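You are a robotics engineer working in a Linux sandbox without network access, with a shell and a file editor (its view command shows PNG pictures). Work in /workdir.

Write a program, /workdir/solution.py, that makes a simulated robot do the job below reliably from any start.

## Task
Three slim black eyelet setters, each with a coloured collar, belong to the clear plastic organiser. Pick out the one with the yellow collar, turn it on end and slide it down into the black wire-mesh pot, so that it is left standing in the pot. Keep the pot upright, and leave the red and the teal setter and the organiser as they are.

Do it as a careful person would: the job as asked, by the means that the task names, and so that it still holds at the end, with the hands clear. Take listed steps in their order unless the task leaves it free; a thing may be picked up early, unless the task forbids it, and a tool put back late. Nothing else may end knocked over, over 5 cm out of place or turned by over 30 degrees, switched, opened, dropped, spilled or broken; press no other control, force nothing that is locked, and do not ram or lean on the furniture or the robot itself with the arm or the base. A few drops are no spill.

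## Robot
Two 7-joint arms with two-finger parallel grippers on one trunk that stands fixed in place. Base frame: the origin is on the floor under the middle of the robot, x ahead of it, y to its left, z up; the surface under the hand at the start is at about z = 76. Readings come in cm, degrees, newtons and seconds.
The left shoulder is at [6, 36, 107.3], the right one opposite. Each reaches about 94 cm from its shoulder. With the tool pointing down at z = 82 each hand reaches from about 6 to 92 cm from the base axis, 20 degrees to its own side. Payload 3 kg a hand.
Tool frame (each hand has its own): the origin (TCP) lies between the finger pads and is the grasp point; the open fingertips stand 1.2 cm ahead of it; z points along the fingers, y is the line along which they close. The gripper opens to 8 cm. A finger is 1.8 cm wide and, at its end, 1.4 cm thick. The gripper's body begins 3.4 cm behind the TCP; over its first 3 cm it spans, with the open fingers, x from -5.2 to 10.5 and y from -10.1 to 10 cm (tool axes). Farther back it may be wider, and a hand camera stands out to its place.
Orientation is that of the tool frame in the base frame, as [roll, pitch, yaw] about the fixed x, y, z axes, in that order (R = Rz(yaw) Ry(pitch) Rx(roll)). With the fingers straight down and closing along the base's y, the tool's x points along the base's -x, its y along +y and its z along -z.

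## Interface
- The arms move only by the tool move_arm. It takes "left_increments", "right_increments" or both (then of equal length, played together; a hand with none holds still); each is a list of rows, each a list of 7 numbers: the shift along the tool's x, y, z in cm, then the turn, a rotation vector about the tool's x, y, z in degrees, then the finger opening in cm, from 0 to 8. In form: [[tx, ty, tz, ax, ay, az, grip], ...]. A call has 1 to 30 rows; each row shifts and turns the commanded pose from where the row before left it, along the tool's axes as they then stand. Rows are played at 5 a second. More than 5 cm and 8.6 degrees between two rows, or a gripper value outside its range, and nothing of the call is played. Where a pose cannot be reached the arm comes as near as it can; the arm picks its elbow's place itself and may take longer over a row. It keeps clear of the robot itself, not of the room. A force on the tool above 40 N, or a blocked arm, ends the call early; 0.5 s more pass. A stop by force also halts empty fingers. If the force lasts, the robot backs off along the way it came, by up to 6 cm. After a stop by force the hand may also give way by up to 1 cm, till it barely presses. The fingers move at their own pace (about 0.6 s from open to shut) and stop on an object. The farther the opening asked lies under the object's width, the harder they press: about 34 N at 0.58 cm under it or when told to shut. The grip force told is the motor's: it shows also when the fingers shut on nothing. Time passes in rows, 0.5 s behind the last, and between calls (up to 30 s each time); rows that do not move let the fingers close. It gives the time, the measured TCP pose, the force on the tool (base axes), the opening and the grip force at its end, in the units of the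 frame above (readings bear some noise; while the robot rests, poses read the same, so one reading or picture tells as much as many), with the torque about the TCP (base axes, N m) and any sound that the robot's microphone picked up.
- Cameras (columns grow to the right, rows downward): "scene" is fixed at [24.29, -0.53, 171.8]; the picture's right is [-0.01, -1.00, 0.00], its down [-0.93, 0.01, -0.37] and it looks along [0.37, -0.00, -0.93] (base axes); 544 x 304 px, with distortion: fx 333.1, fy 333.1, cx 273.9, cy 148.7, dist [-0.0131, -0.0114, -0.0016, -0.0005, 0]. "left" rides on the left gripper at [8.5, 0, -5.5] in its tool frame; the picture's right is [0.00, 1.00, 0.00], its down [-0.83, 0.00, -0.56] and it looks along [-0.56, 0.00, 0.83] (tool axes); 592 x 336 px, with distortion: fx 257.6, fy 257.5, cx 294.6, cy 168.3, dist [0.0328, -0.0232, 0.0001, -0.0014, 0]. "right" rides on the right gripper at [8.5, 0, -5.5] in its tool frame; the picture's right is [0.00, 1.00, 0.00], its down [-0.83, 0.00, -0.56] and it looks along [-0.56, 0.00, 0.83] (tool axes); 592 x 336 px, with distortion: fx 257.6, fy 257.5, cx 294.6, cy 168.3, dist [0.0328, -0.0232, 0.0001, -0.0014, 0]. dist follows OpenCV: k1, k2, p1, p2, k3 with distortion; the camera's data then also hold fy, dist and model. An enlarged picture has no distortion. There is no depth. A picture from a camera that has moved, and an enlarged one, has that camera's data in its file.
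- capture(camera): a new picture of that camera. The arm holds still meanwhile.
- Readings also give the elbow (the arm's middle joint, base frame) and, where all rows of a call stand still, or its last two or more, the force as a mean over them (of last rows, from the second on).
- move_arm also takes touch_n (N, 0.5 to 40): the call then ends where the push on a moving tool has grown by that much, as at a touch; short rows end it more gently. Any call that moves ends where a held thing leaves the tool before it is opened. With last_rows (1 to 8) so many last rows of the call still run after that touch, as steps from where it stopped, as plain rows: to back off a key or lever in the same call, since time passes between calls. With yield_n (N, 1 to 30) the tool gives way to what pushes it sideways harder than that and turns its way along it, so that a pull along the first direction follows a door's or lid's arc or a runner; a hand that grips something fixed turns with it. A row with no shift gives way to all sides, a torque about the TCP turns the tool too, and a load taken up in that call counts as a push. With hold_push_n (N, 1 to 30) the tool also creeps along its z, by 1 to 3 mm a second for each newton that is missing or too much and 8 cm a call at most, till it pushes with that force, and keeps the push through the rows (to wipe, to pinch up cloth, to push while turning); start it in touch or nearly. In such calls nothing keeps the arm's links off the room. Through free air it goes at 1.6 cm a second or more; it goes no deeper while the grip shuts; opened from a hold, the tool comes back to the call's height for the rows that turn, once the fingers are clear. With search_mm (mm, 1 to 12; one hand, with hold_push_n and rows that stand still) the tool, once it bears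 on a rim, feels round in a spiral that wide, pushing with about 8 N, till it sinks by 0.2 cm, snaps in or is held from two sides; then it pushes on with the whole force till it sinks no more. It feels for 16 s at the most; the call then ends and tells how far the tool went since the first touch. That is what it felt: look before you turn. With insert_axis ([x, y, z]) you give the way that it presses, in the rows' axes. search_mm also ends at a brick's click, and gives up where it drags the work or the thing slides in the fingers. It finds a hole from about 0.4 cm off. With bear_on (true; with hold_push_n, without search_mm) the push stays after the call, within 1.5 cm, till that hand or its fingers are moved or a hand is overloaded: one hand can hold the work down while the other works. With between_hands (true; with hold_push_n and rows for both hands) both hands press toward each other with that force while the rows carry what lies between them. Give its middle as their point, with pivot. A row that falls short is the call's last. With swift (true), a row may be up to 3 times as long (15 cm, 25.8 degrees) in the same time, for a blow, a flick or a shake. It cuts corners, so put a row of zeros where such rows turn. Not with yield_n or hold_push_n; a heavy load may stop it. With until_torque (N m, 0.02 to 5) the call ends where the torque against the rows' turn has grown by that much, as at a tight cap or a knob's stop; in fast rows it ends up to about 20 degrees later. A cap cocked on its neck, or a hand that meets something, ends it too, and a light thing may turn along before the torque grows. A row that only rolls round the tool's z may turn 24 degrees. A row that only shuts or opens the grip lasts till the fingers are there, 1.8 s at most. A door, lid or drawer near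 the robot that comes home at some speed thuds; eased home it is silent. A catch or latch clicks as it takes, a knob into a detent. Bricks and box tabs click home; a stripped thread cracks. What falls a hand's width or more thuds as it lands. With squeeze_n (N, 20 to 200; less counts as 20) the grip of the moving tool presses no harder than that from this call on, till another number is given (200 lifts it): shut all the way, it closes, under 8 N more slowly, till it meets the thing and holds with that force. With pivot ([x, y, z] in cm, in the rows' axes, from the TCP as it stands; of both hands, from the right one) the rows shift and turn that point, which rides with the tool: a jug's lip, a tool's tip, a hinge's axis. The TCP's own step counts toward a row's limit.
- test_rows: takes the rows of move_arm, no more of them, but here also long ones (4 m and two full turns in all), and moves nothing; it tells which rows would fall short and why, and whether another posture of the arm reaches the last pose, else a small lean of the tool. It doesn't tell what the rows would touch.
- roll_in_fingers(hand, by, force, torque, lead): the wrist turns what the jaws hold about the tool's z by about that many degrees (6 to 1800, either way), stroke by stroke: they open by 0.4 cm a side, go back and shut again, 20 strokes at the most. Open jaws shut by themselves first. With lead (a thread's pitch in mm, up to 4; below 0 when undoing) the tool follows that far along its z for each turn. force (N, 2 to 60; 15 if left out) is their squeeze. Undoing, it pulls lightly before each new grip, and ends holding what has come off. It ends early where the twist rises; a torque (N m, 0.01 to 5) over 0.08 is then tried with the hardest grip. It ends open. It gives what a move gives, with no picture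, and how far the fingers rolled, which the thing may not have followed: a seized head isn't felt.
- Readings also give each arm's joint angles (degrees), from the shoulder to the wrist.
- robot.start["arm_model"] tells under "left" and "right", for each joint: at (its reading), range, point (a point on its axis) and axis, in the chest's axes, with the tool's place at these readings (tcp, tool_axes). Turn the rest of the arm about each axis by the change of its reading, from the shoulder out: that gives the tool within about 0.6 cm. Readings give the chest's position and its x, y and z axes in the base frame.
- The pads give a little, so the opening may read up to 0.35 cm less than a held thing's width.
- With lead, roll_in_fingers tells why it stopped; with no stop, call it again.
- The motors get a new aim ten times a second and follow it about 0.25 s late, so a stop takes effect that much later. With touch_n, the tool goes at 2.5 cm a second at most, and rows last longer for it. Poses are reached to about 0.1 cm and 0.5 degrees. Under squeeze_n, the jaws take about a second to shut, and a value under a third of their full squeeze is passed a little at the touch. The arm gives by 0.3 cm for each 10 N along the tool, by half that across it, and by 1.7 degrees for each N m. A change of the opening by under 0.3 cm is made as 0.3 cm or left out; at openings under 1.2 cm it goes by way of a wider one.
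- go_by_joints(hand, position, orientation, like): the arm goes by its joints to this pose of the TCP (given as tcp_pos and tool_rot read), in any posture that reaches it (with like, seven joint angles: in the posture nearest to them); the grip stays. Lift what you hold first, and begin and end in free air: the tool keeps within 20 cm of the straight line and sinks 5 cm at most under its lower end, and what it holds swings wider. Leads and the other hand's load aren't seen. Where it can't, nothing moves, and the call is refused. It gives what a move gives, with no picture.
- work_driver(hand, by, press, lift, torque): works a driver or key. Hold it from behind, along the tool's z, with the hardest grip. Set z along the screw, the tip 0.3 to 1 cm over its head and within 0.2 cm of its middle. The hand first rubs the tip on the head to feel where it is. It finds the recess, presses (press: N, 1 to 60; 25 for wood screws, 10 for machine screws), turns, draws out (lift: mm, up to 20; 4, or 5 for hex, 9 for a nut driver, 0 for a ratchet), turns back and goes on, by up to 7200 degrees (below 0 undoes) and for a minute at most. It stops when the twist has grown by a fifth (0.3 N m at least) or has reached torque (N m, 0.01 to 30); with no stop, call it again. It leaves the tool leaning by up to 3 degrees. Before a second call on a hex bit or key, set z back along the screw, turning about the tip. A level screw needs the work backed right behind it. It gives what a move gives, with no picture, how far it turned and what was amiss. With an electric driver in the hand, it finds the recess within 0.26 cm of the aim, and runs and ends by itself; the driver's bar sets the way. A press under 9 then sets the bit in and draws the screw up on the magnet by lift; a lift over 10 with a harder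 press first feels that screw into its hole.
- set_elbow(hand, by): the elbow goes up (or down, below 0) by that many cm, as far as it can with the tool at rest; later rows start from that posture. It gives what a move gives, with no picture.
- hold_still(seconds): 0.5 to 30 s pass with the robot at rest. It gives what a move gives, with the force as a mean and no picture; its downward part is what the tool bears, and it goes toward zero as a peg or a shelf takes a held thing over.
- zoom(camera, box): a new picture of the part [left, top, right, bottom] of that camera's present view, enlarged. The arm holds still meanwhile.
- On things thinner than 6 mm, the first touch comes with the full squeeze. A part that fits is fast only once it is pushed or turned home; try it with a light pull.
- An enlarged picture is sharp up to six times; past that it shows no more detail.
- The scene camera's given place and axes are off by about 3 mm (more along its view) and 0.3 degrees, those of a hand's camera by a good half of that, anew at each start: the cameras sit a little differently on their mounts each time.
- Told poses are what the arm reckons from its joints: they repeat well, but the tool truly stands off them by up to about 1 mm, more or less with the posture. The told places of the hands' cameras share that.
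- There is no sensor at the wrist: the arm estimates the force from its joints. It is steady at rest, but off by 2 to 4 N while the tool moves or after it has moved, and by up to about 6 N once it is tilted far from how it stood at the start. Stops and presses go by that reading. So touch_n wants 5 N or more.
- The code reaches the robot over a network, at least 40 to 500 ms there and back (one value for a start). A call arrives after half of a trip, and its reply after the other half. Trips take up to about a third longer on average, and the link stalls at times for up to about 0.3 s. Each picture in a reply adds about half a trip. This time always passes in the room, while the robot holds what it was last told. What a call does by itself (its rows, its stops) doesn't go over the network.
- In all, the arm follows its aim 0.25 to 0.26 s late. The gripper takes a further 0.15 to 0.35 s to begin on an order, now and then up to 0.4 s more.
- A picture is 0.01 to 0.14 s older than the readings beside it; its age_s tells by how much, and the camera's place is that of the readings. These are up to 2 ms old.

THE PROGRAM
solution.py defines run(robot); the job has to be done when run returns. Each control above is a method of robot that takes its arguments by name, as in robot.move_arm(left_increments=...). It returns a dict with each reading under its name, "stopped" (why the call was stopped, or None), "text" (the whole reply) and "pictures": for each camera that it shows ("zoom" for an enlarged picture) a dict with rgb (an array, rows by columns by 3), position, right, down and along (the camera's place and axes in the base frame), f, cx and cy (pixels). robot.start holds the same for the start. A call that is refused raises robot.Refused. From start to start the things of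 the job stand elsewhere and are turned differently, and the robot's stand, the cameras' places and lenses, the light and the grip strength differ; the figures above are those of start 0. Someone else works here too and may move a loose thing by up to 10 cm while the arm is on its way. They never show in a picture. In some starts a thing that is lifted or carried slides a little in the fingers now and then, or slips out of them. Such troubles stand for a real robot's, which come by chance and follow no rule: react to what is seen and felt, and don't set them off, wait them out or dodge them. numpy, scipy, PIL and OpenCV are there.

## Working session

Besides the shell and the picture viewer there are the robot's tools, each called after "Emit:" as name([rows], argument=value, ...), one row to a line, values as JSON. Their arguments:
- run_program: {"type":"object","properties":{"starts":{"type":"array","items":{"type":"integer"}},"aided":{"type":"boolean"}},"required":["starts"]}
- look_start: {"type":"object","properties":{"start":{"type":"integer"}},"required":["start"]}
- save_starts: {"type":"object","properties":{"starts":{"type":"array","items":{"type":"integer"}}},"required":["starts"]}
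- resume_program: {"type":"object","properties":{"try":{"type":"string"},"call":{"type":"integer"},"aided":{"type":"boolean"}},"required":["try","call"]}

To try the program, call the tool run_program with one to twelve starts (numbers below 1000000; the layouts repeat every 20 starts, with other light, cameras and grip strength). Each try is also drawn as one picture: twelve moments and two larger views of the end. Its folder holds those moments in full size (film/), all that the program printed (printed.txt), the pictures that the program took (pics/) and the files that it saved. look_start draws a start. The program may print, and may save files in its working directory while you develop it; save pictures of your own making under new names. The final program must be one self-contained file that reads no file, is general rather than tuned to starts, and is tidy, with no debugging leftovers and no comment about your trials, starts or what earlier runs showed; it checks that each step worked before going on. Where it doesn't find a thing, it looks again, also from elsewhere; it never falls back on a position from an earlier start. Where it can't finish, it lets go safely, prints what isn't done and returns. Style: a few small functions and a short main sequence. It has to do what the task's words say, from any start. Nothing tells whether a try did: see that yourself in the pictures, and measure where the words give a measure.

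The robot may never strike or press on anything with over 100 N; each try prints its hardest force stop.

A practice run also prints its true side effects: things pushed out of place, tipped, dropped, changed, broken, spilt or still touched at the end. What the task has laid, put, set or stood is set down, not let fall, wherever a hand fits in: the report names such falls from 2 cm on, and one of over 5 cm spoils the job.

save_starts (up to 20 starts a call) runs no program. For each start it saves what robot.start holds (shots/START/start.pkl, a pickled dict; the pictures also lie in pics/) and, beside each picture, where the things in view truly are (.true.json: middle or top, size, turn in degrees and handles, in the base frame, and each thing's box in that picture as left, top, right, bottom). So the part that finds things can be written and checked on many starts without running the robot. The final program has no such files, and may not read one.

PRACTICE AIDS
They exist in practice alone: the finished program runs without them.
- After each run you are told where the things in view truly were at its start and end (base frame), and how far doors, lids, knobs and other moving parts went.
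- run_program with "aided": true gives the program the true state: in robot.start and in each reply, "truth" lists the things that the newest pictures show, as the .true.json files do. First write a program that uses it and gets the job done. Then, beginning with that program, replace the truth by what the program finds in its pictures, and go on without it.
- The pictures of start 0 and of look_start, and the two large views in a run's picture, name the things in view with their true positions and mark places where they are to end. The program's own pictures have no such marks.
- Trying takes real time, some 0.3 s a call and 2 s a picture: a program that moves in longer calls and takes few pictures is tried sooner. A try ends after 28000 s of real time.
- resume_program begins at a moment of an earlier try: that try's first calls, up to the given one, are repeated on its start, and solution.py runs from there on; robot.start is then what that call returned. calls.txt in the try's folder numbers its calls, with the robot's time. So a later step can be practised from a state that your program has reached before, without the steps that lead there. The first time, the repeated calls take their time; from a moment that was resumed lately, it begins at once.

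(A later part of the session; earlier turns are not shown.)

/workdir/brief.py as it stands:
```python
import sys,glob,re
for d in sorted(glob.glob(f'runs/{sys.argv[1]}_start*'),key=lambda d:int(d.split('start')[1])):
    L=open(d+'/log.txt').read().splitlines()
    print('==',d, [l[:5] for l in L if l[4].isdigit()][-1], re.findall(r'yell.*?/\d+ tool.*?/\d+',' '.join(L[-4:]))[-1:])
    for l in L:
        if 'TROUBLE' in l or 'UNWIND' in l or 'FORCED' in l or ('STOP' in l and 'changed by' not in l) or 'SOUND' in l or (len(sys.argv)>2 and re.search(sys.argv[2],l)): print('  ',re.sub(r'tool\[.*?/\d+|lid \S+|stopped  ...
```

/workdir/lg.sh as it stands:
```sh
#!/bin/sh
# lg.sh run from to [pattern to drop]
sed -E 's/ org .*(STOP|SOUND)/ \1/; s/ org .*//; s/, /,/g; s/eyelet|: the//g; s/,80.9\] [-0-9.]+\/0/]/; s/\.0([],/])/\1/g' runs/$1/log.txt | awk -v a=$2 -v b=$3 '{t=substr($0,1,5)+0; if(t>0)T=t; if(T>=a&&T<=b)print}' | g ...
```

Emit:
run_program(starts=[7,11,8,0,3,4], aided=true)

```text
start 7: the program ran to its end; ended at 293 s after 172 calls; force stops 0; side effects: none; picture: runs/017_start7/film.png
truly, at the start (base frame, cm): yellow eyelet setter middle [81.5, 1.2, 84.0], turned -90.0 degrees; tool pot middle [49.5, -12.0, 80.9], turned 61.0 degrees; torn envelope middle [64.7, 16.0, 78.2], turned -90.0 degrees; gem jar lid middle [62.9, 10.3, 78.2], turned -90.0 degrees; green button middle [64.9, 18.2, 77.4], turned -70.0 degrees; maroon button middle [66.0, 18.2, 77.4], turned -70.0 degrees; purple gem jar middle [64.2, 10.3, 78.2], turned -90.0 degrees; black button middle [67.1, 18.2, 77.3], turned -70.0 degrees; brad box middle [64.9, 16.2, 76.7], turned -90.0 degrees; topaz gem jar middle [66.2, 10.3, 78.2], turned -90.0 degrees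; amber gem jar middle [68.2, 10.3, 78.2], turned -90.0 degrees; mauve gem jar middle [70.2, 10.3, 78.2], turned -90.0 degrees; letter charm middle [63.3, 6.6, 76.3], turned -90.0 degrees; seed bead bag middle [73.4, 16.2, 78.8], turned -90.0 degrees; rose gem jar middle [72.2, 10.3, 78.2], turned -90.0 degrees; leaf charm packet middle [72.5, 16.1, 76.8], turned -90.0 degrees
truly, at the end (base frame, cm): yellow eyelet setter middle [51.4, -12.2, 81.0], turned 0.0 degrees; tool pot middle [49.5, -12.1, 80.9], turned 61.0 degrees; yellow setter grip middle [52.4, -12.1, 85.4], slid to -0.0 (shut 0.0, open 4.0); press lever middle [75.1, 54.0, 90.2], turned to -48.0 degrees (shut -48.0, open 1.0); eyelet dish middle [70.0, -48.0, 77.2], turned -90.0 degrees; setting mat middle [68.0, -28.5, 76.1], turned -88.0 degrees; torn envelope middle [64.7, 16.0, 78.2], turned -90.0 degrees
truly, parts that move: press lever turns from -48 (shut) to 1 (open) degrees: -48 at the start, -48 to -48 on the way, -48 at the end; yellow setter grip slides from 0 (shut) to 40 (open) mm: -0 at the start, -0 to 0.2 on the way, -0 at the end; organiser lid turns from 0 (shut) to 144 (open) degrees: 144.1 at the start, 144.1 to 144.2 on the way, 144.2 at the end; teal setter grip slides from 0 (shut) to 40 (open) mm: -0 at the start, -0 to -0 on the way, -0 at the end; red setter grip slides from 0 (shut) to 40 (open) mm: -0 at the start, -0 to -0 on the way, -0 at the end
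Looking afresh: forced drop
Done.

start 11: the program ran to its end; ended at 241 s after 121 calls; force stops 0; side effects: none; picture: runs/017_start11/film.png
truly, at the start (base frame, cm): yellow eyelet setter middle [76.5, 1.2, 84.0], turned -90.0 degrees; tool pot middle [48.7, -14.6, 80.9], turned -18.0 degrees; torn envelope middle [59.7, 16.0, 78.2], turned -90.0 degrees; green button middle [59.9, 18.2, 77.4], turned -70.0 degrees; maroon button middle [61.0, 18.1, 77.4], turned -70.0 degrees; black button middle [62.1, 18.1, 77.3], turned -70.0 degrees; red eyelet setter middle [77.4, 15.8, 84.2], turned -90.0 degrees; red setter grip middle [81.0, 15.9, 86.8], slid to -0.0 (shut 0.0, open 4.0); gem jar lid middle [57.9, 10.3, 78.2], turned -90.0 degrees; brad box middle [59.9, 16.2, 76.7], turned -90.0 degrees; purple gem jar middle [59.2, 10.3, 78.2], turned -90.0 degrees; teal setter grip middle [75.5, 11.5, 83.3], slid to -0.0 (shut 0.0, open 4.0); topaz gem jar middle [61.2, 10.3, 78.2], turned -90.0 degrees; teal eyelet setter middle [79.3, 12.3, 85.8], turned 99.0 degrees; amber gem jar middle [63.2, 10.3, 78.2], turned -90.0 degrees; seed bead bag middle [68.4, 16.2, 78.8], turned -90.0 degrees
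truly, at the end (base frame, cm): yellow eyelet setter middle [50.4, -14.8, 81.0], turned 120.0 degrees; tool pot middle [48.7, -15.2, 80.9], turned -16.0 degrees; yellow setter grip middle [51.5, -14.5, 85.3], slid to -0.0 (shut 0.0, open 4.0); eyelet dish middle [65.0, -48.0, 77.2], turned -90.0 degrees; setting mat middle [63.0, -28.5, 76.1], turned -89.0 degrees; torn envelope middle [59.7, 16.0, 78.2], turned -90.0 degrees; brad box middle [59.9, 16.2, 76.7], turned -90.0 degrees; embossing press middle [67.7, 54.0, 79.2], turned -90.0 degrees; gem jar lid middle [57.9, 10.3, 78.2], turned -90.0 degrees
truly, parts that move: red setter grip slides from 0 (shut) to 40 (open) mm: -0 at the start, -0 to -0 on the way, -0 at the end; teal setter grip slides from 0 (shut) to 40 (open) mm: -0 at the start, -0 to -0 on the way, -0 at the end; press lever turns from -48 (shut) to 1 (open) degrees: -48 at the start, -48 to -48 on the way, -48 at the end; yellow setter grip slides from 0 (shut) to 40 (open) mm: -0 at the start, -0 to 0.2 on the way, -0 at the end; organiser lid turns from 0 (shut) to 144 (open) degrees: 144.1 at the start, 144.1 to 144.3 on the way, 144.3 at the end
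Looking afresh: forced drop
Done.

start 8: the program ran to its end; ended at 293 s after 195 calls; force stops 1, the hardest at 40 N; side effects: tool pot was pushed out of place; picture: runs/017_start8/film.png
truly, at the start (base frame, cm): yellow eyelet setter middle [81.5, 1.2, 84.0], turned -90.0 degrees; tool pot middle [43.1, -13.8, 80.9], turned 76.0 degrees; torn envelope middle [64.7, 16.0, 78.2], turned -90.0 degrees; gem jar lid middle [62.9, 10.3, 78.2], turned -90.0 degrees; purple gem jar middle [64.2, 10.3, 78.2], turned -90.0 degrees; green button middle [64.9, 18.2, 77.4], turned -70.0 degrees; maroon button middle [66.0, 18.2, 77.4], turned -70.0 degrees; topaz gem jar middle [66.2, 10.3, 78.2], turned -90.0 degrees; black button middle [67.1, 18.2, 77.3], turned -70.0 degrees; brad box middle [64.9, 16.2, 76.7], turned -90.0 degrees; amber gem jar middle [68.2, 10.3, 78.2], turned -90.0 degrees; setting mat middle [68.0, -28.5, 76.1], turned -88.0 degrees; red eyelet setter middle [82.4, 15.9, 84.2], turned -90.0 degrees; teal setter grip middle [80.5, 11.5, 83.3], slid to -0.0 (shut 0.0, open 4.0); mauve gem jar middle [70.2, 10.3, 78.2], turned -90.0 degrees; teal eyelet setter middle [84.3, 12.4, 85.8], turned 99.0 degrees
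truly, at the end (base frame, cm): yellow eyelet setter middle [46.3, 5.0, 76.7], turned 0.0 degrees; tool pot middle [41.2, -27.0, 80.9], turned 81.0 degrees; press lever middle [75.1, 54.0, 90.2], turned to -48.0 degrees (shut -48.0, open 1.0); setting mat middle [68.0, -28.5, 76.1], turned -88.0 degrees; eyelet dish middle [70.0, -48.0, 77.2], turned -90.0 degrees; torn envelope middle [64.7, 16.0, 78.2], turned -90.0 degrees
truly, parts that move: teal setter grip slides from 0 (shut) to 40 (open) mm: -0 at the start, -0 to -0 on the way, -0 at the end; press lever turns from -48 (shut) to 1 (open) degrees: -48 at the start, -48 to -48 on the way, -48 at the end; yellow setter grip slides from 0 (shut) to 40 (open) mm: -0 at the start, -0 to 0.2 on the way, -0 at the end; organiser lid turns from 0 (shut) to 144 (open) degrees: 144.1 at the start, 144.1 to 144.2 on the way, 144.2 at the end; red setter grip slides from 0 (shut) to 40 (open) mm: -0 at the start, -0 to -0 on the way, -0 at the end
Looking afresh: forced drop
Looking afresh: the fingers could not get at the setter
Looking afresh: the fingers could not get at the setter
Looking afresh: the left hand was held up (stopped in row 3 (right hand): the force on the tool passed its limit at 40 N (the readings are from after the stop) (hand on the other arm); the commanded pose is now the measured one)
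Looking afresh: the left hand was held up (out of reach)
Looking afresh: the left hand was held up (out of reach)
Looking afresh: the left hand was held up (out of reach)
Looking afresh: the left hand was held up (out of reach)
Looking afresh: the left hand was held up (out of reach)
Looking afresh: the left hand was held up (out of reach)
Not done: the yellow setter was not seen standing in the pot, in the pot's own place.

start 0: the program ran to its end; ended at 281 s after 157 calls; force stops 0; side effects: none; picture: runs/017_start0/film.png
truly, at the start (base frame, cm): yellow eyelet setter middle [81.5, 6.2, 84.0], turned -90.0 degrees; tool pot middle [51.1, -4.7, 80.9], turned -84.0 degrees; setting mat middle [68.0, -23.5, 76.1], turned -89.0 degrees; eyelet pot lid middle [64.9, -1.1, 78.8], turned -90.0 degrees; torn envelope middle [64.7, 21.0, 78.2], turned -90.0 degrees; green button middle [64.9, 23.2, 77.4], turned -70.0 degrees; gem jar lid middle [62.9, 15.3, 78.2], turned -90.0 degrees; maroon button middle [66.0, 23.1, 77.4], turned -70.0 degrees; purple gem jar middle [64.2, 15.3, 78.2], turned -90.0 degrees; eyelet pot middle [64.7, -1.1, 77.5], turned -90.0 degrees; brad box middle [65.0, 21.2, 76.7], turned -90.0 degrees; topaz gem jar middle [66.2, 15.3, 78.2], turned -90.0 degrees; amber gem jar middle [68.2, 15.3, 78.2], turned -90.0 degrees; eyelet dish middle [70.0, -43.0, 77.2], turned -90.0 degrees; red eyelet setter middle [82.4, 20.8, 84.2], turned -90.0 degrees; pewter flower snap box middle [70.5, -1.2, 77.3], turned -90.0 degrees
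truly, at the end (base frame, cm): yellow eyelet setter middle [52.8, -4.7, 81.0], turned 150.0 degrees; tool pot middle [51.1, -4.7, 80.9], turned -84.0 degrees; black eyelet middle [68.4, -43.4, 77.0], turned -90.0 degrees; torn envelope middle [64.7, 21.0, 78.2], turned -90.0 degrees; eyelet dish middle [70.0, -43.0, 77.2], turned -90.0 degrees; maroon button middle [65.9, 23.2, 77.4], turned -70.0 degrees; nickel eyelet middle [70.3, -41.8, 77.0], turned -90.0 degrees; brass eyelet middle [70.7, -44.5, 77.0], turned -90.0 degrees; press lever middle [75.1, 59.0, 90.2], turned to -48.0 degrees (shut -48.0, open 1.0); yellow setter grip middle [53.9, -4.8, 85.3], slid to -0.0 (shut 0.0, open 4.0); copper eyelet middle [71.7, -42.8, 77.0], turned -90.0 degrees; setting mat middle [68.0, -23.5, 76.1], turned -89.0 degrees; purple gem jar middle [64.1, 15.3, 78.2], turned -90.0 degrees
truly, parts that move: press lever turns from -48 (shut) to 1 (open) degrees: -48 at the start, -48 to -48 on the way, -48 at the end; yellow setter grip slides from 0 (shut) to 40 (open) mm: -0 at the start, -0 to 0.1 on the way, -0 at the end; organiser lid turns from 0 (shut) to 144 (open) degrees: 144.1 at the start, 144.1 to 144.3 on the way, 144.3 at the end; teal setter grip slides from 0 (shut) to 40 (open) mm: -0 at the start, -0 to -0 on the way, -0 at the end; red setter grip slides from 0 (shut) to 40 (open) mm: -0 at the start, -0 to -0 on the way, -0 at the end
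Looking afresh: forced drop
Done.

start 3: the program ran to its end; ended at 733 s after 439 calls; force stops 0; side effects: none; picture: runs/017_start3/film.png
truly, at the start (base frame, cm): yellow eyelet setter middle [81.5, 6.2, 84.0], turned -90.0 degrees; tool pot middle [46.5, -18.4, 80.9], turned 77.0 degrees; gem jar lid middle [62.9, 15.3, 78.2], turned -90.0 degrees; purple gem jar middle [64.2, 15.3, 78.2], turned -90.0 degrees; torn envelope middle [64.7, 21.0, 78.2], turned -90.0 degrees; topaz gem jar middle [66.2, 15.3, 78.2], turned -90.0 degrees; green button middle [64.9, 23.2, 77.4], turned -70.0 degrees; amber gem jar middle [68.2, 15.3, 78.2], turned -90.0 degrees; maroon button middle [66.0, 23.2, 77.4], turned -70.0 degrees; brad box middle [64.9, 21.2, 76.7], turned -90.0 degrees; letter charm middle [63.3, 11.6, 76.3], turned -90.0 degrees; mauve gem jar middle [70.2, 15.3, 78.2], turned -90.0 degrees; ribbon slide middle [65.7, 9.8, 76.3], turned -90.0 degrees; bead organiser middle [70.1, 10.0, 78.7], turned -90.0 degrees; rose gem jar middle [72.2, 15.3, 78.2], turned -90.0 degrees; teal setter grip middle [80.5, 16.5, 83.3], slid to -0.0 (shut 0.0, open 4.0)
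truly, at the end (base frame, cm): yellow eyelet setter middle [42.2, -1.3, 76.7], turned 49.0 degrees; tool pot middle [46.5, -18.4, 80.9], turned 77.0 degrees; eyelet dish middle [70.0, -43.0, 77.2], turned -90.0 degrees; torn envelope middle [64.7, 21.0, 78.2], turned -90.0 degrees; gem jar lid middle [62.9, 15.3, 78.2], turned -90.0 degrees; setting mat middle [68.0, -23.5, 76.1], turned -88.0 degrees; purple gem jar middle [64.2, 15.3, 78.2], turned -90.0 degrees
truly, parts that move: teal setter grip slides from 0 (shut) to 40 (open) mm: -0 at the start, -0 to -0 on the way, -0 at the end; press lever turns from -48 (shut) to 1 (open) degrees: -48 at the start, -48 to -48 on the way, -48 at the end; yellow setter grip slides from 0 (shut) to 40 (open) mm: -0 at the start, -0 to 0.2 on the way, -0 at the end; organiser lid turns from 0 (shut) to 144 (open) degrees: 144.1 at the start, 144.1 to 144.2 on the way, 144.2 at the end; red setter grip slides from 0 (shut) to 40 (open) mm: -0 at the start, -0 to -0 on the way, -0 at the end
Looking afresh: forced drop
Looking afresh: the setter slipped out of the fingers
Looking afresh: the setter slipped out of the fingers
Looking afresh: the setter slipped out of the fingers
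Looking afresh: the setter slipped out of the fingers
Looking afresh: the setter slipped out of the fingers
Looking afresh: the setter slipped out of the fingers
Looking afresh: the setter slipped out of the fingers
Looking afresh: the setter slipped out of the fingers
Looking afresh: the setter slipped out of the fingers
Not done: the yellow setter was not seen standing in the pot, in the pot's own place.

start 4: the program ran to its end; ended at 391 s after 194 calls; force stops 0; side effects: none; picture: runs/017_start4/film.png
truly, at the start (base frame, cm): yellow eyelet setter middle [76.5, 1.2, 84.0], turned -90.0 degrees; tool pot middle [42.3, -23.0, 80.9], turned 80.0 degrees; gem jar lid middle [57.9, 10.3, 78.2], turned -90.0 degrees; purple gem jar middle [59.2, 10.3, 78.2], turned -90.0 degrees; topaz gem jar middle [61.2, 10.3, 78.2], turned -90.0 degrees; torn envelope middle [59.7, 16.0, 78.2], turned -90.0 degrees; amber gem jar middle [63.2, 10.3, 78.2], turned -90.0 degrees; mauve gem jar middle [65.2, 10.3, 78.2], turned -90.0 degrees; letter charm middle [58.3, 6.6, 76.3], turned -90.0 degrees; bead organiser middle [65.1, 5.0, 78.7], turned -90.0 degrees; green button middle [59.9, 18.2, 77.4], turned -70.0 degrees; teal setter grip middle [75.5, 11.5, 83.3], slid to -0.0 (shut 0.0, open 4.0); maroon button middle [61.0, 18.2, 77.4], turned -70.0 degrees; brad box middle [59.9, 16.2, 76.7], turned -90.0 degrees; ribbon slide middle [60.7, 4.8, 76.3], turned -90.0 degrees; rose gem jar middle [67.2, 10.3, 78.2], turned -90.0 degrees
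truly, at the end (base frame, cm): yellow eyelet setter middle [44.1, -23.0, 81.0], turned 120.0 degrees; tool pot middle [42.3, -23.0, 80.9], turned 80.0 degrees; yellow setter grip middle [45.1, -23.1, 85.4], slid to -0.0 (shut 0.0, open 4.0); press lever middle [70.1, 54.0, 90.2], turned to -48.0 degrees (shut -48.0, open 1.0); eyelet dish middle [65.0, -48.0, 77.2], turned -90.0 degrees; setting mat middle [63.0, -28.5, 76.1], turned -89.0 degrees; torn envelope middle [59.7, 16.0, 78.2], turned -90.0 degrees; brad box middle [59.9, 16.2, 76.7], turned -90.0 degrees; embossing press middle [67.7, 54.0, 79.2], turned -90.0 degrees; gem jar lid middle [57.9, 10.3, 78.2], turned -90.0 degrees
truly, parts that move: teal setter grip slides from 0 (shut) to 40 (open) mm: -0 at the start, -0 to -0 on the way, -0 at the end; press lever turns from -48 (shut) to 1 (open) degrees: -48 at the start, -48 to -48 on the way, -48 at the end; yellow setter grip slides from 0 (shut) to 40 (open) mm: -0 at the start, -0 to 0.2 on the way, -0 at the end; organiser lid turns from 0 (shut) to 144 (open) degrees: 144.1 at the start, 144.1 to 144.2 on the way, 144.2 at the end; red setter grip slides from 0 (shut) to 40 (open) mm: -0 at the start, -0 to -0 on the way, -0 at the end
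Looking afresh: forced drop
Done.
```

```bash
cd /workdir && python brief.py 017 'slid|grasp|clear'; ./lg.sh 017_start8 60 300 'look|pot\?|setter\?' | head -120
```

```text
== runs/017_start0 280.8 ['yell[52.8, -4.7, 81.0] 150.0/14 tool[51.1, -4.7, 80.9] -84.0/0']
   clear 64
   grasp [5.0, 0.0, 0.0, 1.0]
   77.3 r FORCED [51.3, -1.6, 100.5] w 0.0 yell[53.3, 5.5, 76.7] -16.0/90  org [70.0, 10.0]-90.0
   TROUBLE forced drop
   clear 6
   grasp [5.0, 0.0, -0.15, -1.0]
   clear 96
   grasp [5.0, 0.0, 0.0, 1.0]
== runs/017_start3 733.0 ['yell[42.2, -1.3, 76.7] 49.0/90 tool[46.5, -18.4, 80.9] 77.0/0']
   clear 69
   grasp [5.0, 0.0, 0.0, 1.0]
   71.3 r FORCED [47.8, -18.2, 100.4] w 0.0 yell[52.8, -17.0, 76.7] -136.0/90 
   TROUBLE forced drop
   clear 9
   grasp [11.1, 0.0, 0.0, -1.0]
   143.7 r move [57.2, -21.8, 82.4] err 0.02 0.0 w 0.0 yell[52.8, -17.1, 76.7] -136.0/90  STOP row 3 (right hand): the held thing left the tool
   TROUBLE the setter slipped out of the fingers
   clear 9
   grasp [11.1, 0.65, 0.0, 1.0]
   224.8 r move [57.2, -21.8, 82.4] err 0.07 0.3 w 0.0 yell[52.7, -18.3, 76.7] -137.0/90  STOP row 3 (right hand): the held thing left the tool
   TROUBLE the setter slipped out of the fingers
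   clear 9
   grasp [11.1, 0.0, 0.0, -1.0]
   304.4 r move [57.1, -23.0, 94.7] err 0.29 0.2 w 0.0 yell[57.4, -26.2, 76.8] -154.0/88  STOP row 7 (right hand): the held thing left the tool
   TROUBLE the setter slipped out of the fingers
   clear 57
   grasp [7.0, 0.0, 0.0, 1.0]
   365.9 r move [48.7, 0.1, 94.8] err 7.06 29.1 w 0.0 yell[47.2, -3.9, 76.7] -37.0/90  org [70.1, 10.0]-90.0 STOP row 19 (right hand): the held
   TROUBLE the setter slipped out of the fingers
   clear 47
   grasp [5.0, 0.0, -0.15, 1.0]
   429.7 l move [47.4, -3.5, 87.5] err 7.48 0.2 w 0.0 yell[48.5, -4.1, 76.7] -34.0/90  org [70.1, 10.0]-90.0 STOP row 3 (left hand): the held t
   TROUBLE the setter slipped out of the fingers
   clear 41
   grasp [7.0, 0.0, 0.0, 1.0]
   487.1 l move [47.1, 2.7, 94.9] err 2.02 37.4 w 0.0 yell[46.1, 3.4, 76.8] -133.0/89  org [70.1, 10.0]-90.0 STOP row 17 (left hand): the held 
   TROUBLE the setter slipped out of the fingers
   clear 81
   grasp [5.0, 0.0, 0.0, 1.0]
   570.1 l move [46.5, 3.0, 82.4] err 0.04 0.1 w 0.0 yell[43.0, 0.9, 76.7] -137.0/90  org [70.1, 10.0]-90.0 STOP row 3 (left hand): the held th
   TROUBLE the setter slipped out of the fingers
   clear 76
   grasp [5.0, 0.0, 0.0, 1.0]
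   649.0 l move [41.6, -1.2, 82.4] err 0.03 0.1 w 0.0 yell[41.3, -0.8, 76.7] 45.0/90  org [70.1, 10.0]-90.0 STOP row 3 (left hand): the held th
   TROUBLE the setter slipped out of the fingers
   clear 73
   grasp [5.0, 0.0, 0.0, 1.0]
   TROUBLE the setter slipped out of the fingers
   730.1 l move [41.8, -1.0, 95.2] err 4.84 0.1 w 0.0 yell[42.2, -1.3, 76.7] 49.0/90  org [70.1, 10.0]-90.0 STOP row 1 (left hand): the held th
== runs/017_start4 390.7 ['yell[44.1, -23.0, 81.0] 120.0/13 tool[42.3, -23.0, 80.9] 80.0/0']
   clear 66
   grasp [5.0, 0.0, 0.0, 1.0]
   86.3 r FORCED [43.8, -23.2, 100.2] w 0.0 yell[50.1, -17.0, 76.7] -85.0/90  org [65.1, 5.0]-90.0
   TROUBLE forced drop
   clear 9
   grasp [11.1, 0.0, 0.15, 1.0]
   clear 96
   grasp [5.0, 0.0, 0.0, 1.0]
== runs/017_start7 292.6 ['yell[51.4, -12.2, 81.0] 0.0/13 tool[49.5, -12.1, 80.9] 61.0/0']
   clear 70
   grasp [5.0, 0.0, 0.0, 1.0]
   70.8 r FORCED [50.9, -12.0, 100.3] w 0.0 yell[51.8, -2.1, 76.7] 145.0/90  org [70.1, 5.0]-90.0
   TROUBLE forced drop
   clear 4
   grasp [5.0, 0.0, -0.15, -1.0]
   clear 96
   grasp [5.0, 0.0, 0.0, 1.0]
== runs/017_start8 293.4 ['yell[46.3, 5.0, 76.7] 0.0/90 tool[41.2, -27.0, 80.9] 81.0/0']
   clear 70
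   grasp [5.0, 0.0, 0.0, 1.0]
   69.4 r FORCED [44.6, -13.9, 100.3] w 0.0 yell[54.9, -7.3, 76.7] -105.0/90 
   TROUBLE forced drop
   clear 0
   slide [-5.5, -9.53, 0.0] pot [43.2, -13.9] score 0.83 ERR 0.14
   slid  pot [46.6, -17.8] score 0.84 ERR 0.15
   TROUBLE the fingers could not get at the setter
   clear 0
   slide [-5.5, -9.53, 0.0] pot [46.8, -17.8] score 0.82 ERR 0.10
   slid  pot [41.2, -26.9] score 0.78 ERR 0.08
   TROUBLE the fingers could not get at the setter
   clear 23
   grasp [5.0, 0.0, 0.3, 1.0]
   245.4 l move [45.7, 3.3, 101.0] err 30.47 4.8 w 1.32 yell[45.5, 3.3, 94.4] 44.0/1  org [70.1, 5.1]-90.0 STOP row 3 (right hand): the force o
   TROUBLE the left hand was held up (row 3 (right hand): the force on the tool passed its limit at 40 N (the readings are from after the stop)
   TROUBLE the left hand was held up (out of reach)
   TROUBLE the left hand was held up (out of reach)
   TROUBLE the left hand was held up (out of reach)
   TROUBLE the left hand was held up (out of reach)
   TROUBLE the left hand was held up (out of reach)
   TROUBLE the left hand was held up (out of reach)
== runs/017_start11 240.4 ['yell[50.4, -14.8, 81.0] 120.0/14 tool[48.7, -15.2, 80.9] -16.0/0']
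   clear 57
   grasp [5.0, 0.0, 0.0, 1.0]
   84.1 r FORCED [49.8, -14.5, 100.4] w 0.0 yell[44.7, -1.6, 76.7] -22.0/90  org [65.0, 5.0]-90.0
   TROUBLE forced drop
   clear 23
   grasp [5.0, 0.0, 0.0, 1.0]
 60.0 r fingers [46,6.5,99.9] w 1.3 yell[46.1,11.1,95.1] 178/44 tool[43.1,-13.8]
 61.4 l fingers [46.1,11.4,95.8] w 4.0 yell[46.1,11.1,95.1] 178/44 tool[43.1,-13.8]
 62.8 l move [46,20.1,106.8] err 0.04 0.1 w 4.0 yell[46.1,11.1,95] 178/44 tool[43.1,-13.8]
 64.8 r move [46,6.5,101.9] err 0.08 0.4 w 1.3 yell[46.1,6.5,95.2] 177/0 tool[43.1,-13.8]
 69.4 r FORCED [44.6,-13.9,100.3] w 0.0 yell[54.9,-7.3,76.7] -105/90 tool[43.1,-13.8]
      TROUBLE forced drop
 73.0 l move [40,40,106] err 0.04 0.2 w 4.0 yell[54.9,-7.3,76.7] -105/90 tool[43.1,-13.8]
 74.8 r move [27.4,-21.8,106.3] err 0.10 0.2 w 7.98 yell[54.9,-7.3,76.7] -105/90 tool[43.1,-13.8]
 76.4 r move [27.4,-5.8,106.1] err 0.12 0.5 w 7.98 yell[54.9,-7.3,76.7] -105/90 tool[43.1,-13.8]
 80.1 r move [40.3,-9.8,99] err 0.11 0.5 w 7.98 yell[54.9,-7.3,76.7] -105/90 tool[43.1,-13.8]
 82.0 r move [40.4,-13.8,98.9] err 0.13 0.2 w 7.98 yell[54.9,-7.3,76.7] -105/90 tool[43.1,-13.8]
 83.3 r move [40.2,-17.8,98.9] err 0.07 0.2 w 7.98 yell[54.9,-7.3,76.7] -105/90 tool[43.1,-13.8]
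      verify [] [] pot [43.2,-13.9] score 0.84 ERR 0.14
 84.6 r move [40.2,-17.8,100] err 0.06 0.2 w 7.98 yell[54.9,-7.3,76.7] -105/90 tool[43.1,-13.8]
 86.4 r move [39.9,-40.1,105.9] err 0.15 0.5 w 7.98 yell[54.9,-7.3,76.7] -105/90 tool[43.1,-13.8]
 88.6 l move [57.4,14,106.2] err 0.04 0.4 w 7.99 yell[54.9,-7.3,76.7] -105/90 tool[43.1,-13.8]
 90.5 l move [57.4,-2,106.3] err 0.12 0.2 w 7.99 yell[54.9,-7.3,76.7] -105/90 tool[43.1,-13.8]
 96.0 l move [40.2,40,105.9] err 0.21 0.4 w 7.99 yell[54.9,-7.3,76.7] -105/90 tool[43.1,-13.8]
 99.0 r move [48.1,-0.2,95] err 0.10 0.4 w 7.98 yell[54.9,-7.3,76.7] -105/90 tool[43.1,-13.8]
100.6 r move [48.2,-14.3,95] err 0.09 0.2 w 7.98 yell[54.9,-7.3,76.7] -105/90 tool[43.1,-13.8]
102.0 r move [54,-14.2,95] err 0.07 0.3 w 7.98 yell[54.9,-7.3,76.7] -105/90 tool[43.1,-13.8]
      close [0.53,0.53,0.55] mid [55,-7.3,76.7] ax [0.97,-0.26,0] score 0.54 ERR ax 0.09 lat 0.01
      clear 0
107.3 r move [54.2,-14.2,100] err 0.13 0.2 w 7.98 yell[54.9,-7.3,76.7] -105/90 tool[43.1,-13.8]
108.8 r move [40.3,-13.8,98.9] err 0.03 0.2 w 7.98 yell[54.9,-7.3,76.7] -105/90 tool[43.1,-13.8]
      slide [-5.5,-9.53,0] pot [43.2,-13.9] score 0.83 ERR 0.14
111.0 r move [43.2,-9.9,95] err 0.08 0.3 w 2.63 yell[54.9,-7.3,76.7] -105/90 tool[43.1,-13.8]
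115.4 r move [43.1,-10,85.7] err 0.13 0.3 w 2.63 yell[54.9,-7.3,76.7] -105/90 tool[46.7,-17.8]
117.2 r fingers [43.1,-10,85.7] w 0.0 yell[54.9,-7.3,76.7] -105/90 tool[46.7,-17.8]
121.6 r move [37.6,-19.4,86] err 0.18 0.5 w 0.0 yell[54.9,-7.3,76.7] -105/90 tool[46.7,-17.8]
123.0 r fingers [37.6,-19.4,86] w 2.6 yell[54.9,-7.3,76.7] -105/90 tool[46.7,-17.8]
125.3 r move [37.6,-19.4,100] err 0.05 0.1 w 2.6 yell[54.9,-7.3,76.7] -105/90 tool[46.7,-17.8]
      slid  pot [46.6,-17.8] score 0.84 ERR 0.15
      TROUBLE the fingers could not get at the setter
127.4 r move [30.9,-25.8,106.2] err 0.08 0.2 w 7.99 yell[54.9,-7.3,76.7] -105/90 tool[46.7,-17.8]
129.2 r move [31,-9.8,106.3] err 0.11 0.2 w 7.99 yell[54.9,-7.3,76.7] -105/90 tool[46.7,-17.8]
131.9 r move [43.8,-13.8,98.9] err 0.12 0.1 w 7.99 yell[54.9,-7.3,76.7] -105/90 tool[46.7,-17.8]
133.1 r move [43.6,-17.8,98.9] err 0.11 0.3 w 7.99 yell[54.9,-7.3,76.7] -105/90 tool[46.7,-17.8]
134.3 r move [43.7,-21.9,99] err 0.13 0.6 w 7.99 yell[54.9,-7.3,76.7] -105/90 tool[46.7,-17.8]
      verify [] [] pot [46.8,-17.9] score 0.80 ERR 0.09
135.6 r move [43.7,-21.9,99.9] err 0.07 0.2 w 7.99 yell[54.9,-7.3,76.7] -105/90 tool[46.7,-17.8]
137.2 r move [40.1,-40,106.1] err 0.10 0.2 w 7.99 yell[54.9,-7.3,76.7] -105/90 tool[46.7,-17.8]
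139.4 l move [57.3,13.9,106.3] err 0.18 0.5 w 7.99 yell[54.9,-7.3,76.7] -105/90 tool[46.7,-17.8]
141.0 l move [57.3,-2,106.2] err 0.09 0.2 w 7.99 yell[54.9,-7.3,76.7] -105/90 tool[46.7,-17.8]
146.2 l move [39.8,40,105.8] err 0.32 0.3 w 7.99 yell[54.9,-7.3,76.7] -105/90 tool[46.7,-17.8]
149.8 r move [48.1,-0.2,95.1] err 0.11 0.2 w 7.99 yell[54.9,-7.3,76.7] -105/90 tool[46.7,-17.8]
151.5 r move [48.2,-14.3,95.1] err 0.14 0.3 w 7.99 yell[54.9,-7.3,76.7] -105/90 tool[46.7,-17.8]
153.0 r move [54,-14.2,94.9] err 0.10 0.3 w 7.99 yell[54.9,-7.3,76.7] -105/90 tool[46.7,-17.8]
      close [0.56,0.55,0.59] mid [54.9,-7.3,76.7] ax [0.97,-0.26,0] score 0.57 ERR ax 0.04 lat 0.02
      clear 0
158.9 r move [53.9,-14.1,99.9] err 0.09 0.0 w 7.99 yell[54.9,-7.3,76.7] -105/90 tool[46.7,-17.8]
160.1 r move [43.7,-17.8,98.8] err 0.08 0.2 w 7.99 yell[54.9,-7.3,76.7] -105/90 tool[46.7,-17.8]
      slide [-5.5,-9.53,0] pot [46.8,-17.8] score 0.82 ERR 0.10
162.2 r move [46.8,-13.9,95] err 0.05 0.3 w 2.6 yell[54.9,-7.3,76.7] -105/90 tool[46.7,-17.8]
166.6 r move [46.9,-13.9,85.7] err 0.09 0.1 w 2.6 yell[54.9,-7.3,76.7] -105/90 tool[46.7,-17.8]
168.4 r fingers [46.9,-13.9,85.7] w 0.41 yell[54.9,-7.3,76.7] -105/90 tool[46.8,-17.6]
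173.0 r move [41.3,-23.4,85.9] err 0.09 0.1 w 0.41 yell[54.9,-7.3,76.7] -105/90 tool[41.2,-27.1,81] 81/0
174.4 r fingers [41.3,-23.3,85.9] w 2.6 yell[54.9,-7.3,76.7] -105/90 tool[41.2,-27]
176.7 r move [41.3,-23.4,100] err 0.08 0.0 w 2.6 yell[54.9,-7.3,76.7] -105/90 tool[41.2,-27]
      slid  pot [41.2,-26.9] score 0.78 ERR 0.08
      TROUBLE the fingers could not get at the setter
179.0 r move [25.7,-34.9,106.3] err 0.13 0.2 w 7.99 yell[54.9,-7.3,76.7] -105/90 tool[41.2,-27]
180.6 r move [25.6,-19,106] err 0.19 0.5 w 7.99 yell[54.9,-7.3,76.7] -105/90 tool[41.2,-27]
183.4 r move [38.4,-23,98.9] err 0.02 0.4 w 7.99 yell[54.9,-7.3,76.7] -105/90 tool[41.2,-27]
184.7 r move [38.4,-26.9,98.9] err 0.09 0.4 w 7.99 yell[54.9,-7.3,76.7] -105/90 tool[41.2,-27]
185.9 r move [38.4,-31,98.9] err 0.00 0.3 w 7.99 yell[54.9,-7.3,76.7] -105/90 tool[41.2,-27]
      verify [] [] pot [41.3,-27.1] score 0.82 ERR 0.15
187.3 r move [38.4,-31,100] err 0.04 0.1 w 7.99 yell[54.9,-7.3,76.7] -105/90 tool[41.2,-27]
188.5 r move [40,-40,106.1] err 0.07 0.1 w 7.99 yell[54.9,-7.3,76.7] -105/90 tool[41.2,-27]
190.7 l move [57.5,14,106.3] err 0.11 0.2 w 7.99 yell[54.9,-7.3,76.7] -105/90 tool[41.2,-27]
192.5 l move [57.4,-2,106.3] err 0.12 0.2 w 7.99 yell[54.9,-7.3,76.7] -105/90 tool[41.2,-27]
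198.7 l move [40.2,40,105.9] err 0.23 0.4 w 7.99 yell[54.9,-7.3,76.7] -105/90 tool[41.2,-27]
201.7 r move [48.1,-0.2,95] err 0.08 0.2 w 7.99 yell[54.9,-7.3,76.7] -105/90 tool[41.2,-27]
203.5 r move [48.2,-14.3,95] err 0.08 0.4 w 7.99 yell[54.9,-7.3,76.7] -105/90 tool[41.2,-27]
204.9 r move [54,-14.2,95] err 0.08 0.2 w 7.99 yell[54.9,-7.3,76.7] -105/90 tool[41.2,-27]
      close [0.53,0.53,0.54] mid [55,-7.3,76.7] ax [0.97,-0.26,0] score 0.53 ERR ax 0.07 lat 0.03
      clear 23
      grasp [5,0,0.3,1]
209.8 r move [54.7,-9.8,95] err 0.10 0.4 w 2.44 yell[54.9,-7.3,76.7] -105/90 tool[41.2,-27]
211.2 r move [54.6,-9.9,85] err 0.09 0.4 w 2.44 yell[54.9,-7.3,76.7] -105/90 tool[41.2,-27]
      inspect [0.47,0.56,0.54,0.67] mid [55,-7.2,76.7] ax [0.97,-0.26,0] score 0.60 ERR ax 0.06 lat 0.07
215.3 r move [55,-8.7,81.2] err 0.07 0.3 w 2.44 yell[54.9,-7.3,76.7] -105/90 tool[41.2,-27]
219.2 r move [55.3,-7.7,78] err 0.63 0.2 w 2.44 yell[54.9,-7.3,76.7] -105/90 tool[41.2,-27] STOP stopped in row 16 (right hand) force on the tool changed by as much as was ask
221.3 r fingers [55.3,-7.7,77.9] w 0.84 yell[54.9,-7.2,76.7] -105/90 tool[41.2,-27]
222.5 r move [55.2,-7.7,82.4] err 0.07 0.3 w 0.84 yell[54.9,-7.2,81.1] -106/90 tool[41.2,-27]
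224.5 r move [55.2,-7.8,95] err 0.05 0.2 w 0.84 yell[54.9,-7.3,93.7] -106/90 tool[41.2,-27]
228.3 r move [46,2.8,95.8] err 0.05 0.4 w 0.83 yell[46,3.5,94.5] 34/45 tool[41.2,-27]
231.2 l move [42,15.1,98] err 0.06 0.1 w 4.4 yell[46,3.5,94.5] 34/45 tool[41.2,-27]
233.2 l move [38,13.3,102.5] err 0.05 0.1 w 4.4 yell[46,3.5,94.5] 34/45 tool[41.2,-27]
      held [5.11,1.2,1.57,-0.03] mid [46.1,3.3,94.6] ax [0,0.71,0.71] score 1.72 ERR ax 0.02 lat 0.12
235.1 l move [46.2,10.7,102.1] err 0.11 0.1 w 4.4 yell[46,3.5,94.5] 34/45 tool[41.2,-27]
238.1 l move [46.1,8.1,99.2] err 0.17 0.5 w 4.4 yell[46,3.5,94.5] 34/45 tool[41.2,-27]
239.5 l fingers [46.1,8.1,99.2] w 1.32 yell[46,3.5,94.5] 34/45 tool[41.2,-27]
240.9 r fingers [46,2.8,95.8] w 4.03 yell[46,3.5,94.5] 34/45 tool[41.2,-27]
242.3 r move [46,-7.1,105.6] err 0.12 0.1 w 4.03 yell[46,3.4,94.5] 34/45 tool[41.2,-27]
244.3 l move [45.9,8.2,101.2] err 0.14 0.1 w 1.32 yell[45.9,8.1,94.6] 44/0 tool[41.2,-27]
245.4 l move [45.7,3.3,101] err 30.47 4.8 w 1.32 yell[45.5,3.3,94.4] 44/1 tool[41.2,-27] STOP stopped in row 3 (right hand) force on the tool passed its limit at 40 N (the rea
      TROUBLE the left hand was held up (stopped in row 3 (right hand) force on the tool passed its limit at 40 N (the readings are from after the stop) (hand on the other arm
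249.1 r move [39.9,-39.9,106.4] err 0.47 0.3 w 4.03 yell[45.4,3.5,94.4] 44/1 tool[41.2,-27]
251.3 l move [27,-17.6,105.9] err 2.01 0.4 w 1.32 yell[26.9,-17.6,99.3] 44/1 tool[41.2,-27]
252.3 l move [27,-17.6,105.9] err 17.51 0.4 w 1.32 yell[26.9,-17.6,99.3] 44/1 tool[41.2,-27]
256.1 l move [26.9,-17.6,108] err 0.13 0.4 w 1.32 yell[26.8,-17.6,101.3] 44/1 tool[41.2,-27]
256.9 l move [27,-17.5,107.9] err 19.86 5.7 w 1.32 yell[26.9,-17.6,101.3] 44/1 tool[41.2,-27]
      TROUBLE the left hand was held up (out of reach)
257.8 l move [27,-17.5,107.9] err 2.78 0.4 w 1.32 yell[26.9,-17.6,101.3] 44/1 tool[41.2,-27]
258.8 l move [27,-17.5,107.9] err 17.68 0.4 w 1.32 yell[26.9,-17.6,101.3] 44/1 tool[41.2,-27]
261.1 l move [27,-17.5,107.9] err 2.00 0.4 w 1.32 yell[26.9,-17.6,101.3] 44/1 tool[41.2,-27]
      TROUBLE the left hand was held up (out of reach)
261.9 l move [27,-17.5,107.9] err 2.80 0.4 w 1.32 yell[26.9,-17.6,101.3] 44/1 tool[41.2,-27]
262.9 l move [27,-17.5,107.9] err 17.70 0.4 w 1.32 yell[26.9,-17.6,101.3] 44/1 tool[41.2,-27]
265.0 l move [27,-17.5,107.9] err 2.00 0.4 w 1.32 yell[26.9,-17.6,101.3] 44/1 tool[41.2,-27]
      TROUBLE the left hand was held up (out of reach)
265.8 l move [27,-17.5,107.9] err 2.76 0.4 w 1.32 yell[26.9,-17.6,101.3] 44/1 tool[41.2,-27]
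266.8 l move [27,-17.5,107.9] err 17.68 0.4 w 1.32 yell[26.9,-17.6,101.3] 44/1 tool[41.2,-27]
268.7 l move [27,-17.5,107.9] err 2.00 0.4 w 1.32 yell[26.9,-17.6,101.3] 44/1 tool[41.2,-27]
      TROUBLE the left hand was held up (out of reach)
269.5 l move [27,-17.5,107.9] err 2.80 0.4 w 1.32 yell[26.9,-17.6,101.3] 44/1 tool[41.2,-27]
270.5 l move [27,-17.5,107.9] err 17.70 0.4 w 1.32 yell[26.9,-17.6,101.3] 44/1 tool[41.2,-27]
272.3 l move [27,-17.5,107.9] err 2.00 0.4 w 1.32 yell[26.9,-17.6,101.3] 44/1 tool[41.2,-27]
      TROUBLE the left hand was held up (out of reach)
```

```bash
cd /workdir && grep -nE 'fingers|grasp|STOP|held|inspect' runs/017_start3/log.txt | sed -E 's/ tool\[[^]]*\] \S+//; s/ org \S+ \S+//; s/, /,/g' | cut -c1-210 | head -70; grep -h "start 3\b" -r runs/*_start3/printed.txt 2>/dev/null | head; ls -d runs/*_start3; for d in runs/*_start3; do echo $d $(grep -c 'left the tool' $d/log.txt); done
```

```text
31:      grasp [5.0,0.0,0.0,1.0]
35:      inspect [0.75,0.77,0.55,0.82] mid [81.6,6.2,83.9] ax [0.85,0.01,0.53] score 0.75 ERR ax 0.03 lat 0.14
38: 44.4 l fingers [81.6,6.2,84.7] w 0.91 yell[81.5,6.2,84.0] -89.0/57
46:      held [5.01,0.55,1.42,-0.31] mid [46.0,6.8,95.1] ax [0.0,-0.68,0.73] score 1.73 ERR ax 0.13 lat 0.36
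49: 62.2 r fingers [45.9,2.4,100.0] w 1.3 yell[46.2,7.0,95.1] -180.0/43
50: 63.7 l fingers [46.2,7.0,95.8] w 4.01 yell[46.2,7.0,95.1] -180.0/43
98:      grasp [11.1,0.0,0.0,-1.0]
102:      inspect [0.33,0.52,0.6,0.53] mid [52.7,-17.1,76.7] ax [0.69,-0.72,0.0] score 0.51 ERR ax 0.03 lat 0.15
104:140.1 r move [57.2,-21.8,77.5] err 0.14 0.1 w 2.4 yell[52.8,-17.0,76.7] -136.0/90 STOP stopped in row 16 (right hand): the force on the tool changed by as much as was asked; the commanded pose now lies on t
105:142.2 r fingers [57.2,-21.8,77.5] w 1.25 yell[52.7,-17.0,76.7] -136.0/90
106:143.7 r move [57.2,-21.8,82.4] err 0.02 0.0 w 0.0 yell[52.8,-17.1,76.7] -136.0/90 STOP stopped in row 3 (right hand): the held thing left the tool; the commanded pose is now the measured one
107:      TROUBLE the setter slipped out of the fingers
158:      grasp [11.1,0.65,0.0,1.0]
162:      inspect [0.31,0.4,0.53,0.53] mid [52.7,-17.1,76.7] ax [0.7,-0.72,0.0] score 0.47 ERR ax -0.11 lat 0.07
164:221.0 r move [57.2,-21.7,77.5] err 0.14 0.1 w 2.38 yell[52.8,-17.1,76.7] -136.0/90 STOP stopped in row 17 (right hand): the force on the tool changed by as much as was asked; the commanded pose now lies on 
165:223.4 r fingers [57.2,-21.7,77.5] w 1.27 yell[52.8,-17.1,76.7] -136.0/90
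166:224.8 r move [57.2,-21.8,82.4] err 0.07 0.3 w 0.0 yell[52.7,-18.3,76.7] -137.0/90 STOP stopped in row 3 (right hand): the held thing left the tool; the commanded pose is now the measured one
167:      TROUBLE the setter slipped out of the fingers
218:      grasp [11.1,0.0,0.0,-1.0]
222:      inspect [0.21,0.46,0.61,0.49] mid [52.7,-18.4,76.7] ax [0.68,-0.73,0.0] score 0.46 ERR ax -0.02 lat 0.13
224:298.8 r move [57.1,-23.1,77.5] err 0.15 0.2 w 2.42 yell[52.8,-18.3,76.7] -137.0/90 STOP stopped in row 17 (right hand): the force on the tool changed by as much as was asked; the commanded pose now lies on 
225:301.0 r fingers [57.1,-23.1,77.5] w 1.25 yell[52.8,-18.3,76.7] -138.0/90
227:304.4 r move [57.1,-23.0,94.7] err 0.29 0.2 w 0.0 yell[57.4,-26.2,76.8] -154.0/88 STOP stopped in row 7 (right hand): the held thing left the tool; the commanded pose is now the measured one
228:      TROUBLE the setter slipped out of the fingers
258:      grasp [7.0,0.0,0.0,1.0]
262:      inspect [0.22,0.28,0.35,0.61] mid [57.5,-26.2,76.7] ax [0.46,-0.89,0.0] score 0.45 ERR ax 0.09 lat 0.16
264:355.5 r move [58.6,-28.3,77.5] err 0.15 0.2 w 2.38 yell[57.4,-26.2,76.8] -154.0/88 STOP stopped in row 17 (right hand): the force on the tool changed by as much as was asked; the commanded pose now lies on 
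265:357.5 r fingers [58.6,-28.3,77.5] w 0.91 yell[57.5,-26.1,76.8] -151.0/88
268:365.9 r move [48.7,0.1,94.8] err 7.06 29.1 w 0.0 yell[47.2,-3.9,76.7] -37.0/90 STOP stopped in row 19 (right hand): the held thing left the tool; the commanded pose is now the measured one
269:      TROUBLE the setter slipped out of the fingers
307:      grasp [5.0,0.0,-0.15,1.0]
311:      inspect [0.68,0.81,0.72,0.75] mid [47.3,-3.9,76.7] ax [0.6,0.8,0.0] score 0.74 ERR ax 0.05 lat 0.07
313:425.2 l move [47.4,-3.4,77.6] err 0.27 0.2 w 2.4 yell[47.2,-3.9,76.7] -37.0/90 STOP stopped in row 16 (left hand): the force on the tool changed by as much as was asked; the commanded pose now lies on the r
314:427.2 l fingers [47.4,-3.4,77.6] w 0.89 yell[47.3,-3.9,76.7] -37.0/90
316:429.7 l move [47.4,-3.5,87.5] err 7.48 0.2 w 0.0 yell[48.5,-4.1,76.7] -34.0/90 STOP stopped in row 3 (left hand): the held thing left the tool; the commanded pose is now the measured one
317:      TROUBLE the setter slipped out of the fingers
347:      grasp [7.0,0.0,0.0,1.0]
351:      inspect [0.7,0.82,0.76,0.81] mid [48.5,-4.2,76.7] ax [0.56,0.83,0.0] score 0.78 ERR ax -0.07 lat 0.02
354:479.9 l fingers [49.8,-2.2,77.4] w 0.91 yell[48.5,-4.1,76.7] -34.0/90
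357:487.1 l move [47.1,2.7,94.9] err 2.02 37.4 w 0.0 yell[46.1,3.4,76.8] -133.0/89 STOP stopped in row 17 (left hand): the held thing left the tool; the commanded pose is now the measured one
358:      TROUBLE the setter slipped out of the fingers
412:      grasp [5.0,0.0,0.0,1.0]
416:      inspect [0.68,0.42,0.25,0.52] mid [46.3,3.3,76.7] ax [0.71,-0.7,0.0] score 0.49 ERR ax 0.20 lat 0.02
419:568.9 l fingers [46.5,3.0,77.3] w 0.91 yell[46.1,3.5,76.7] -134.0/90
420:570.1 l move [46.5,3.0,82.4] err 0.04 0.1 w 0.0 yell[43.0,0.9,76.7] -137.0/90 STOP stopped in row 3 (left hand): the held thing left the tool; the commanded pose is now the measured one
421:      TROUBLE the setter slipped out of the fingers
467:      grasp [5.0,0.0,0.0,1.0]
471:      inspect [0.46,0.43,0.3,0.53] mid [41.3,-0.9,76.7] ax [0.72,-0.69,0.0] score 0.46 ERR ax 0.21 lat 0.13
474:647.7 l fingers [41.6,-1.2,77.4] w 0.91 yell[41.3,-0.8,76.7] 46.0/90
475:649.0 l move [41.6,-1.2,82.4] err 0.03 0.1 w 0.0 yell[41.3,-0.8,76.7] 45.0/90 STOP stopped in row 3 (left hand): the held thing left the tool; the commanded pose is now the measured one
476:      TROUBLE the setter slipped out of the fingers
522:      grasp [5.0,0.0,0.0,1.0]
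526:      inspect [0.38,0.39,0.36,0.51] mid [41.5,-0.8,76.7] ax [0.75,-0.66,0.0] score 0.45 ERR ax 0.13 lat 0.16
529:726.1 l fingers [41.8,-1.0,77.3] w 0.91 yell[41.5,-0.7,76.7] 48.0/90
532:      TROUBLE the setter slipped out of the fingers
533:730.1 l move [41.8,-1.0,95.2] err 4.84 0.1 w 0.0 yell[42.2,-1.3,76.7] 49.0/90 STOP stopped in row 1 (left hand): the held thing left the tool; the commanded pose is now the measured one
runs/004_start3
runs/007_start3
runs/017_start3
runs/004_start3
runs/007_start3 4
runs/017_start3 9grep: runs/004_start3/log.txt: No such file or directory
```

```bash
cd /workdir && for d in runs/0*_start*; do [ -f $d/log.txt ] && echo "$(basename $d) $(grep -cE 'STOP.*held t' $d/log.txt) $(grep -c FORCED $d/log.txt)"; done | awk '{split($1,a,"_start"); s[a[2]]=s[a[2]]" "a[1]":"$2($3>0?"F":"")} END{for(k in s) print k, s[k]}' | sort -n
```

```text
0  007:0 008:0F 009:0F 011:0 012:0F 015:0F 016:0F 017:0F
1  007:0 008:0
2  007:0 008:0F 009:0F 012:0F 015:0F 016:0F
3  007:4 017:9F
4  007:0 017:0F
5  007:0 008:0F 009:0F 012:0F 013:0F 015:0F 016:0F
6  008:3F 009:0F 012:2F
7  009:0F 012:0F 013:0F 014:0F 015:0F 016:0F 017:0F
8  009:0F 012:0F 017:0F
9  005:0 006:3 007:4
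10  005:1 006:1 007:0
11  005:0 009:0F 017:0F
12  006:0 009:0F 012:0F
13  006:0
14  006:0 008:1 012:1
15  006:1
16  006:0
17  006:0
18  006:1
19  006:1
20  013:0
21  013:4
22  013:0
23  013:1
24  013:1
25  014:0
26  013:0 016:2
27  014:0
28  014:0
29  014:0
30  014:0
31  014:3 015:3 016:0
32  014:4
33  014:1
34  014:0
35  014:0
36  014:1
```

```bash
cd /workdir && cat > t14.py <<'E'
import glob,re,collections
rows=[]
for d in sorted(glob.glob('runs/0*_start*')):
    try: L=open(d+'/log.txt').read().splitlines()
    except: continue
    st=int(d.split('start')[1]); held={}
    for l in L:
        m=re.match(r'\s*([\d.]+) ([lr]) (\w+) \[([-\d.]+), ([-\d.]+), ([-\d.]+)\].* w ([\d.]+)',l)
        if not m: continue
        t,h,tag,z,w=float(m[1]),m[2],m[3],float(m[6]),float(m[7])
        if tag=='fingers' and .6<w<1.5 and h not in held:
            held[h]=(t,'end' if z>93 else 'lid' if z>80 else 'table',w)
        elif h in held and (w<.5 or w>1.9):
            t0,kind,w0=held.pop(h)
            rows.append((st,d[5:8],kind,round(t-t0,1),'slip' if (w<.5 and tag!='FORCED') else 'forced' if tag=='FORCED' else 'ok',w0))
slippery={r[0] for r in rows if r[4]=='slip'}
print(sorted(slippery))
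for kind in ('lid','table','end'):
    R=[r for r in rows if r[0] in slippery and r[2]==kind]
    print(kind,len(R),'slips',sum(r[4]=='slip' for r in R),'time',round(sum(r[3] for r in R)),sorted(r[3] for r in R if r[4]=='slip'))
    R=[r for r in rows if r[0] not in slippery and r[2]==kind]
    print('   others',len(R))
E
python t14.py
```

```text
[3, 6, 9, 10, 14, 15, 18, 19, 21, 23, 24, 26, 31, 32, 33, 36]
lid 40 slips 17 time 474 [1.3, 1.4, 1.4, 1.4, 1.4, 1.5, 1.5, 1.6, 1.6, 1.7, 1.7, 1.7, 2.4, 6.4, 6.5, 7.2, 14.0]
   others 60
table 32 slips 20 time 282 [1.1, 1.2, 1.3, 1.3, 1.3, 1.4, 1.4, 1.5, 1.5, 1.5, 2.5, 2.8, 3.1, 3.4, 3.4, 4.9, 6.2, 7.2, 8.1, 8.4]
   others 16
end 29 slips 15 time 387 [4.1, 5.2, 6.5, 7.0, 7.1, 7.1, 7.3, 7.6, 7.6, 8.3, 11.2, 11.4, 12.8, 14.5, 14.9]
   others 46
```

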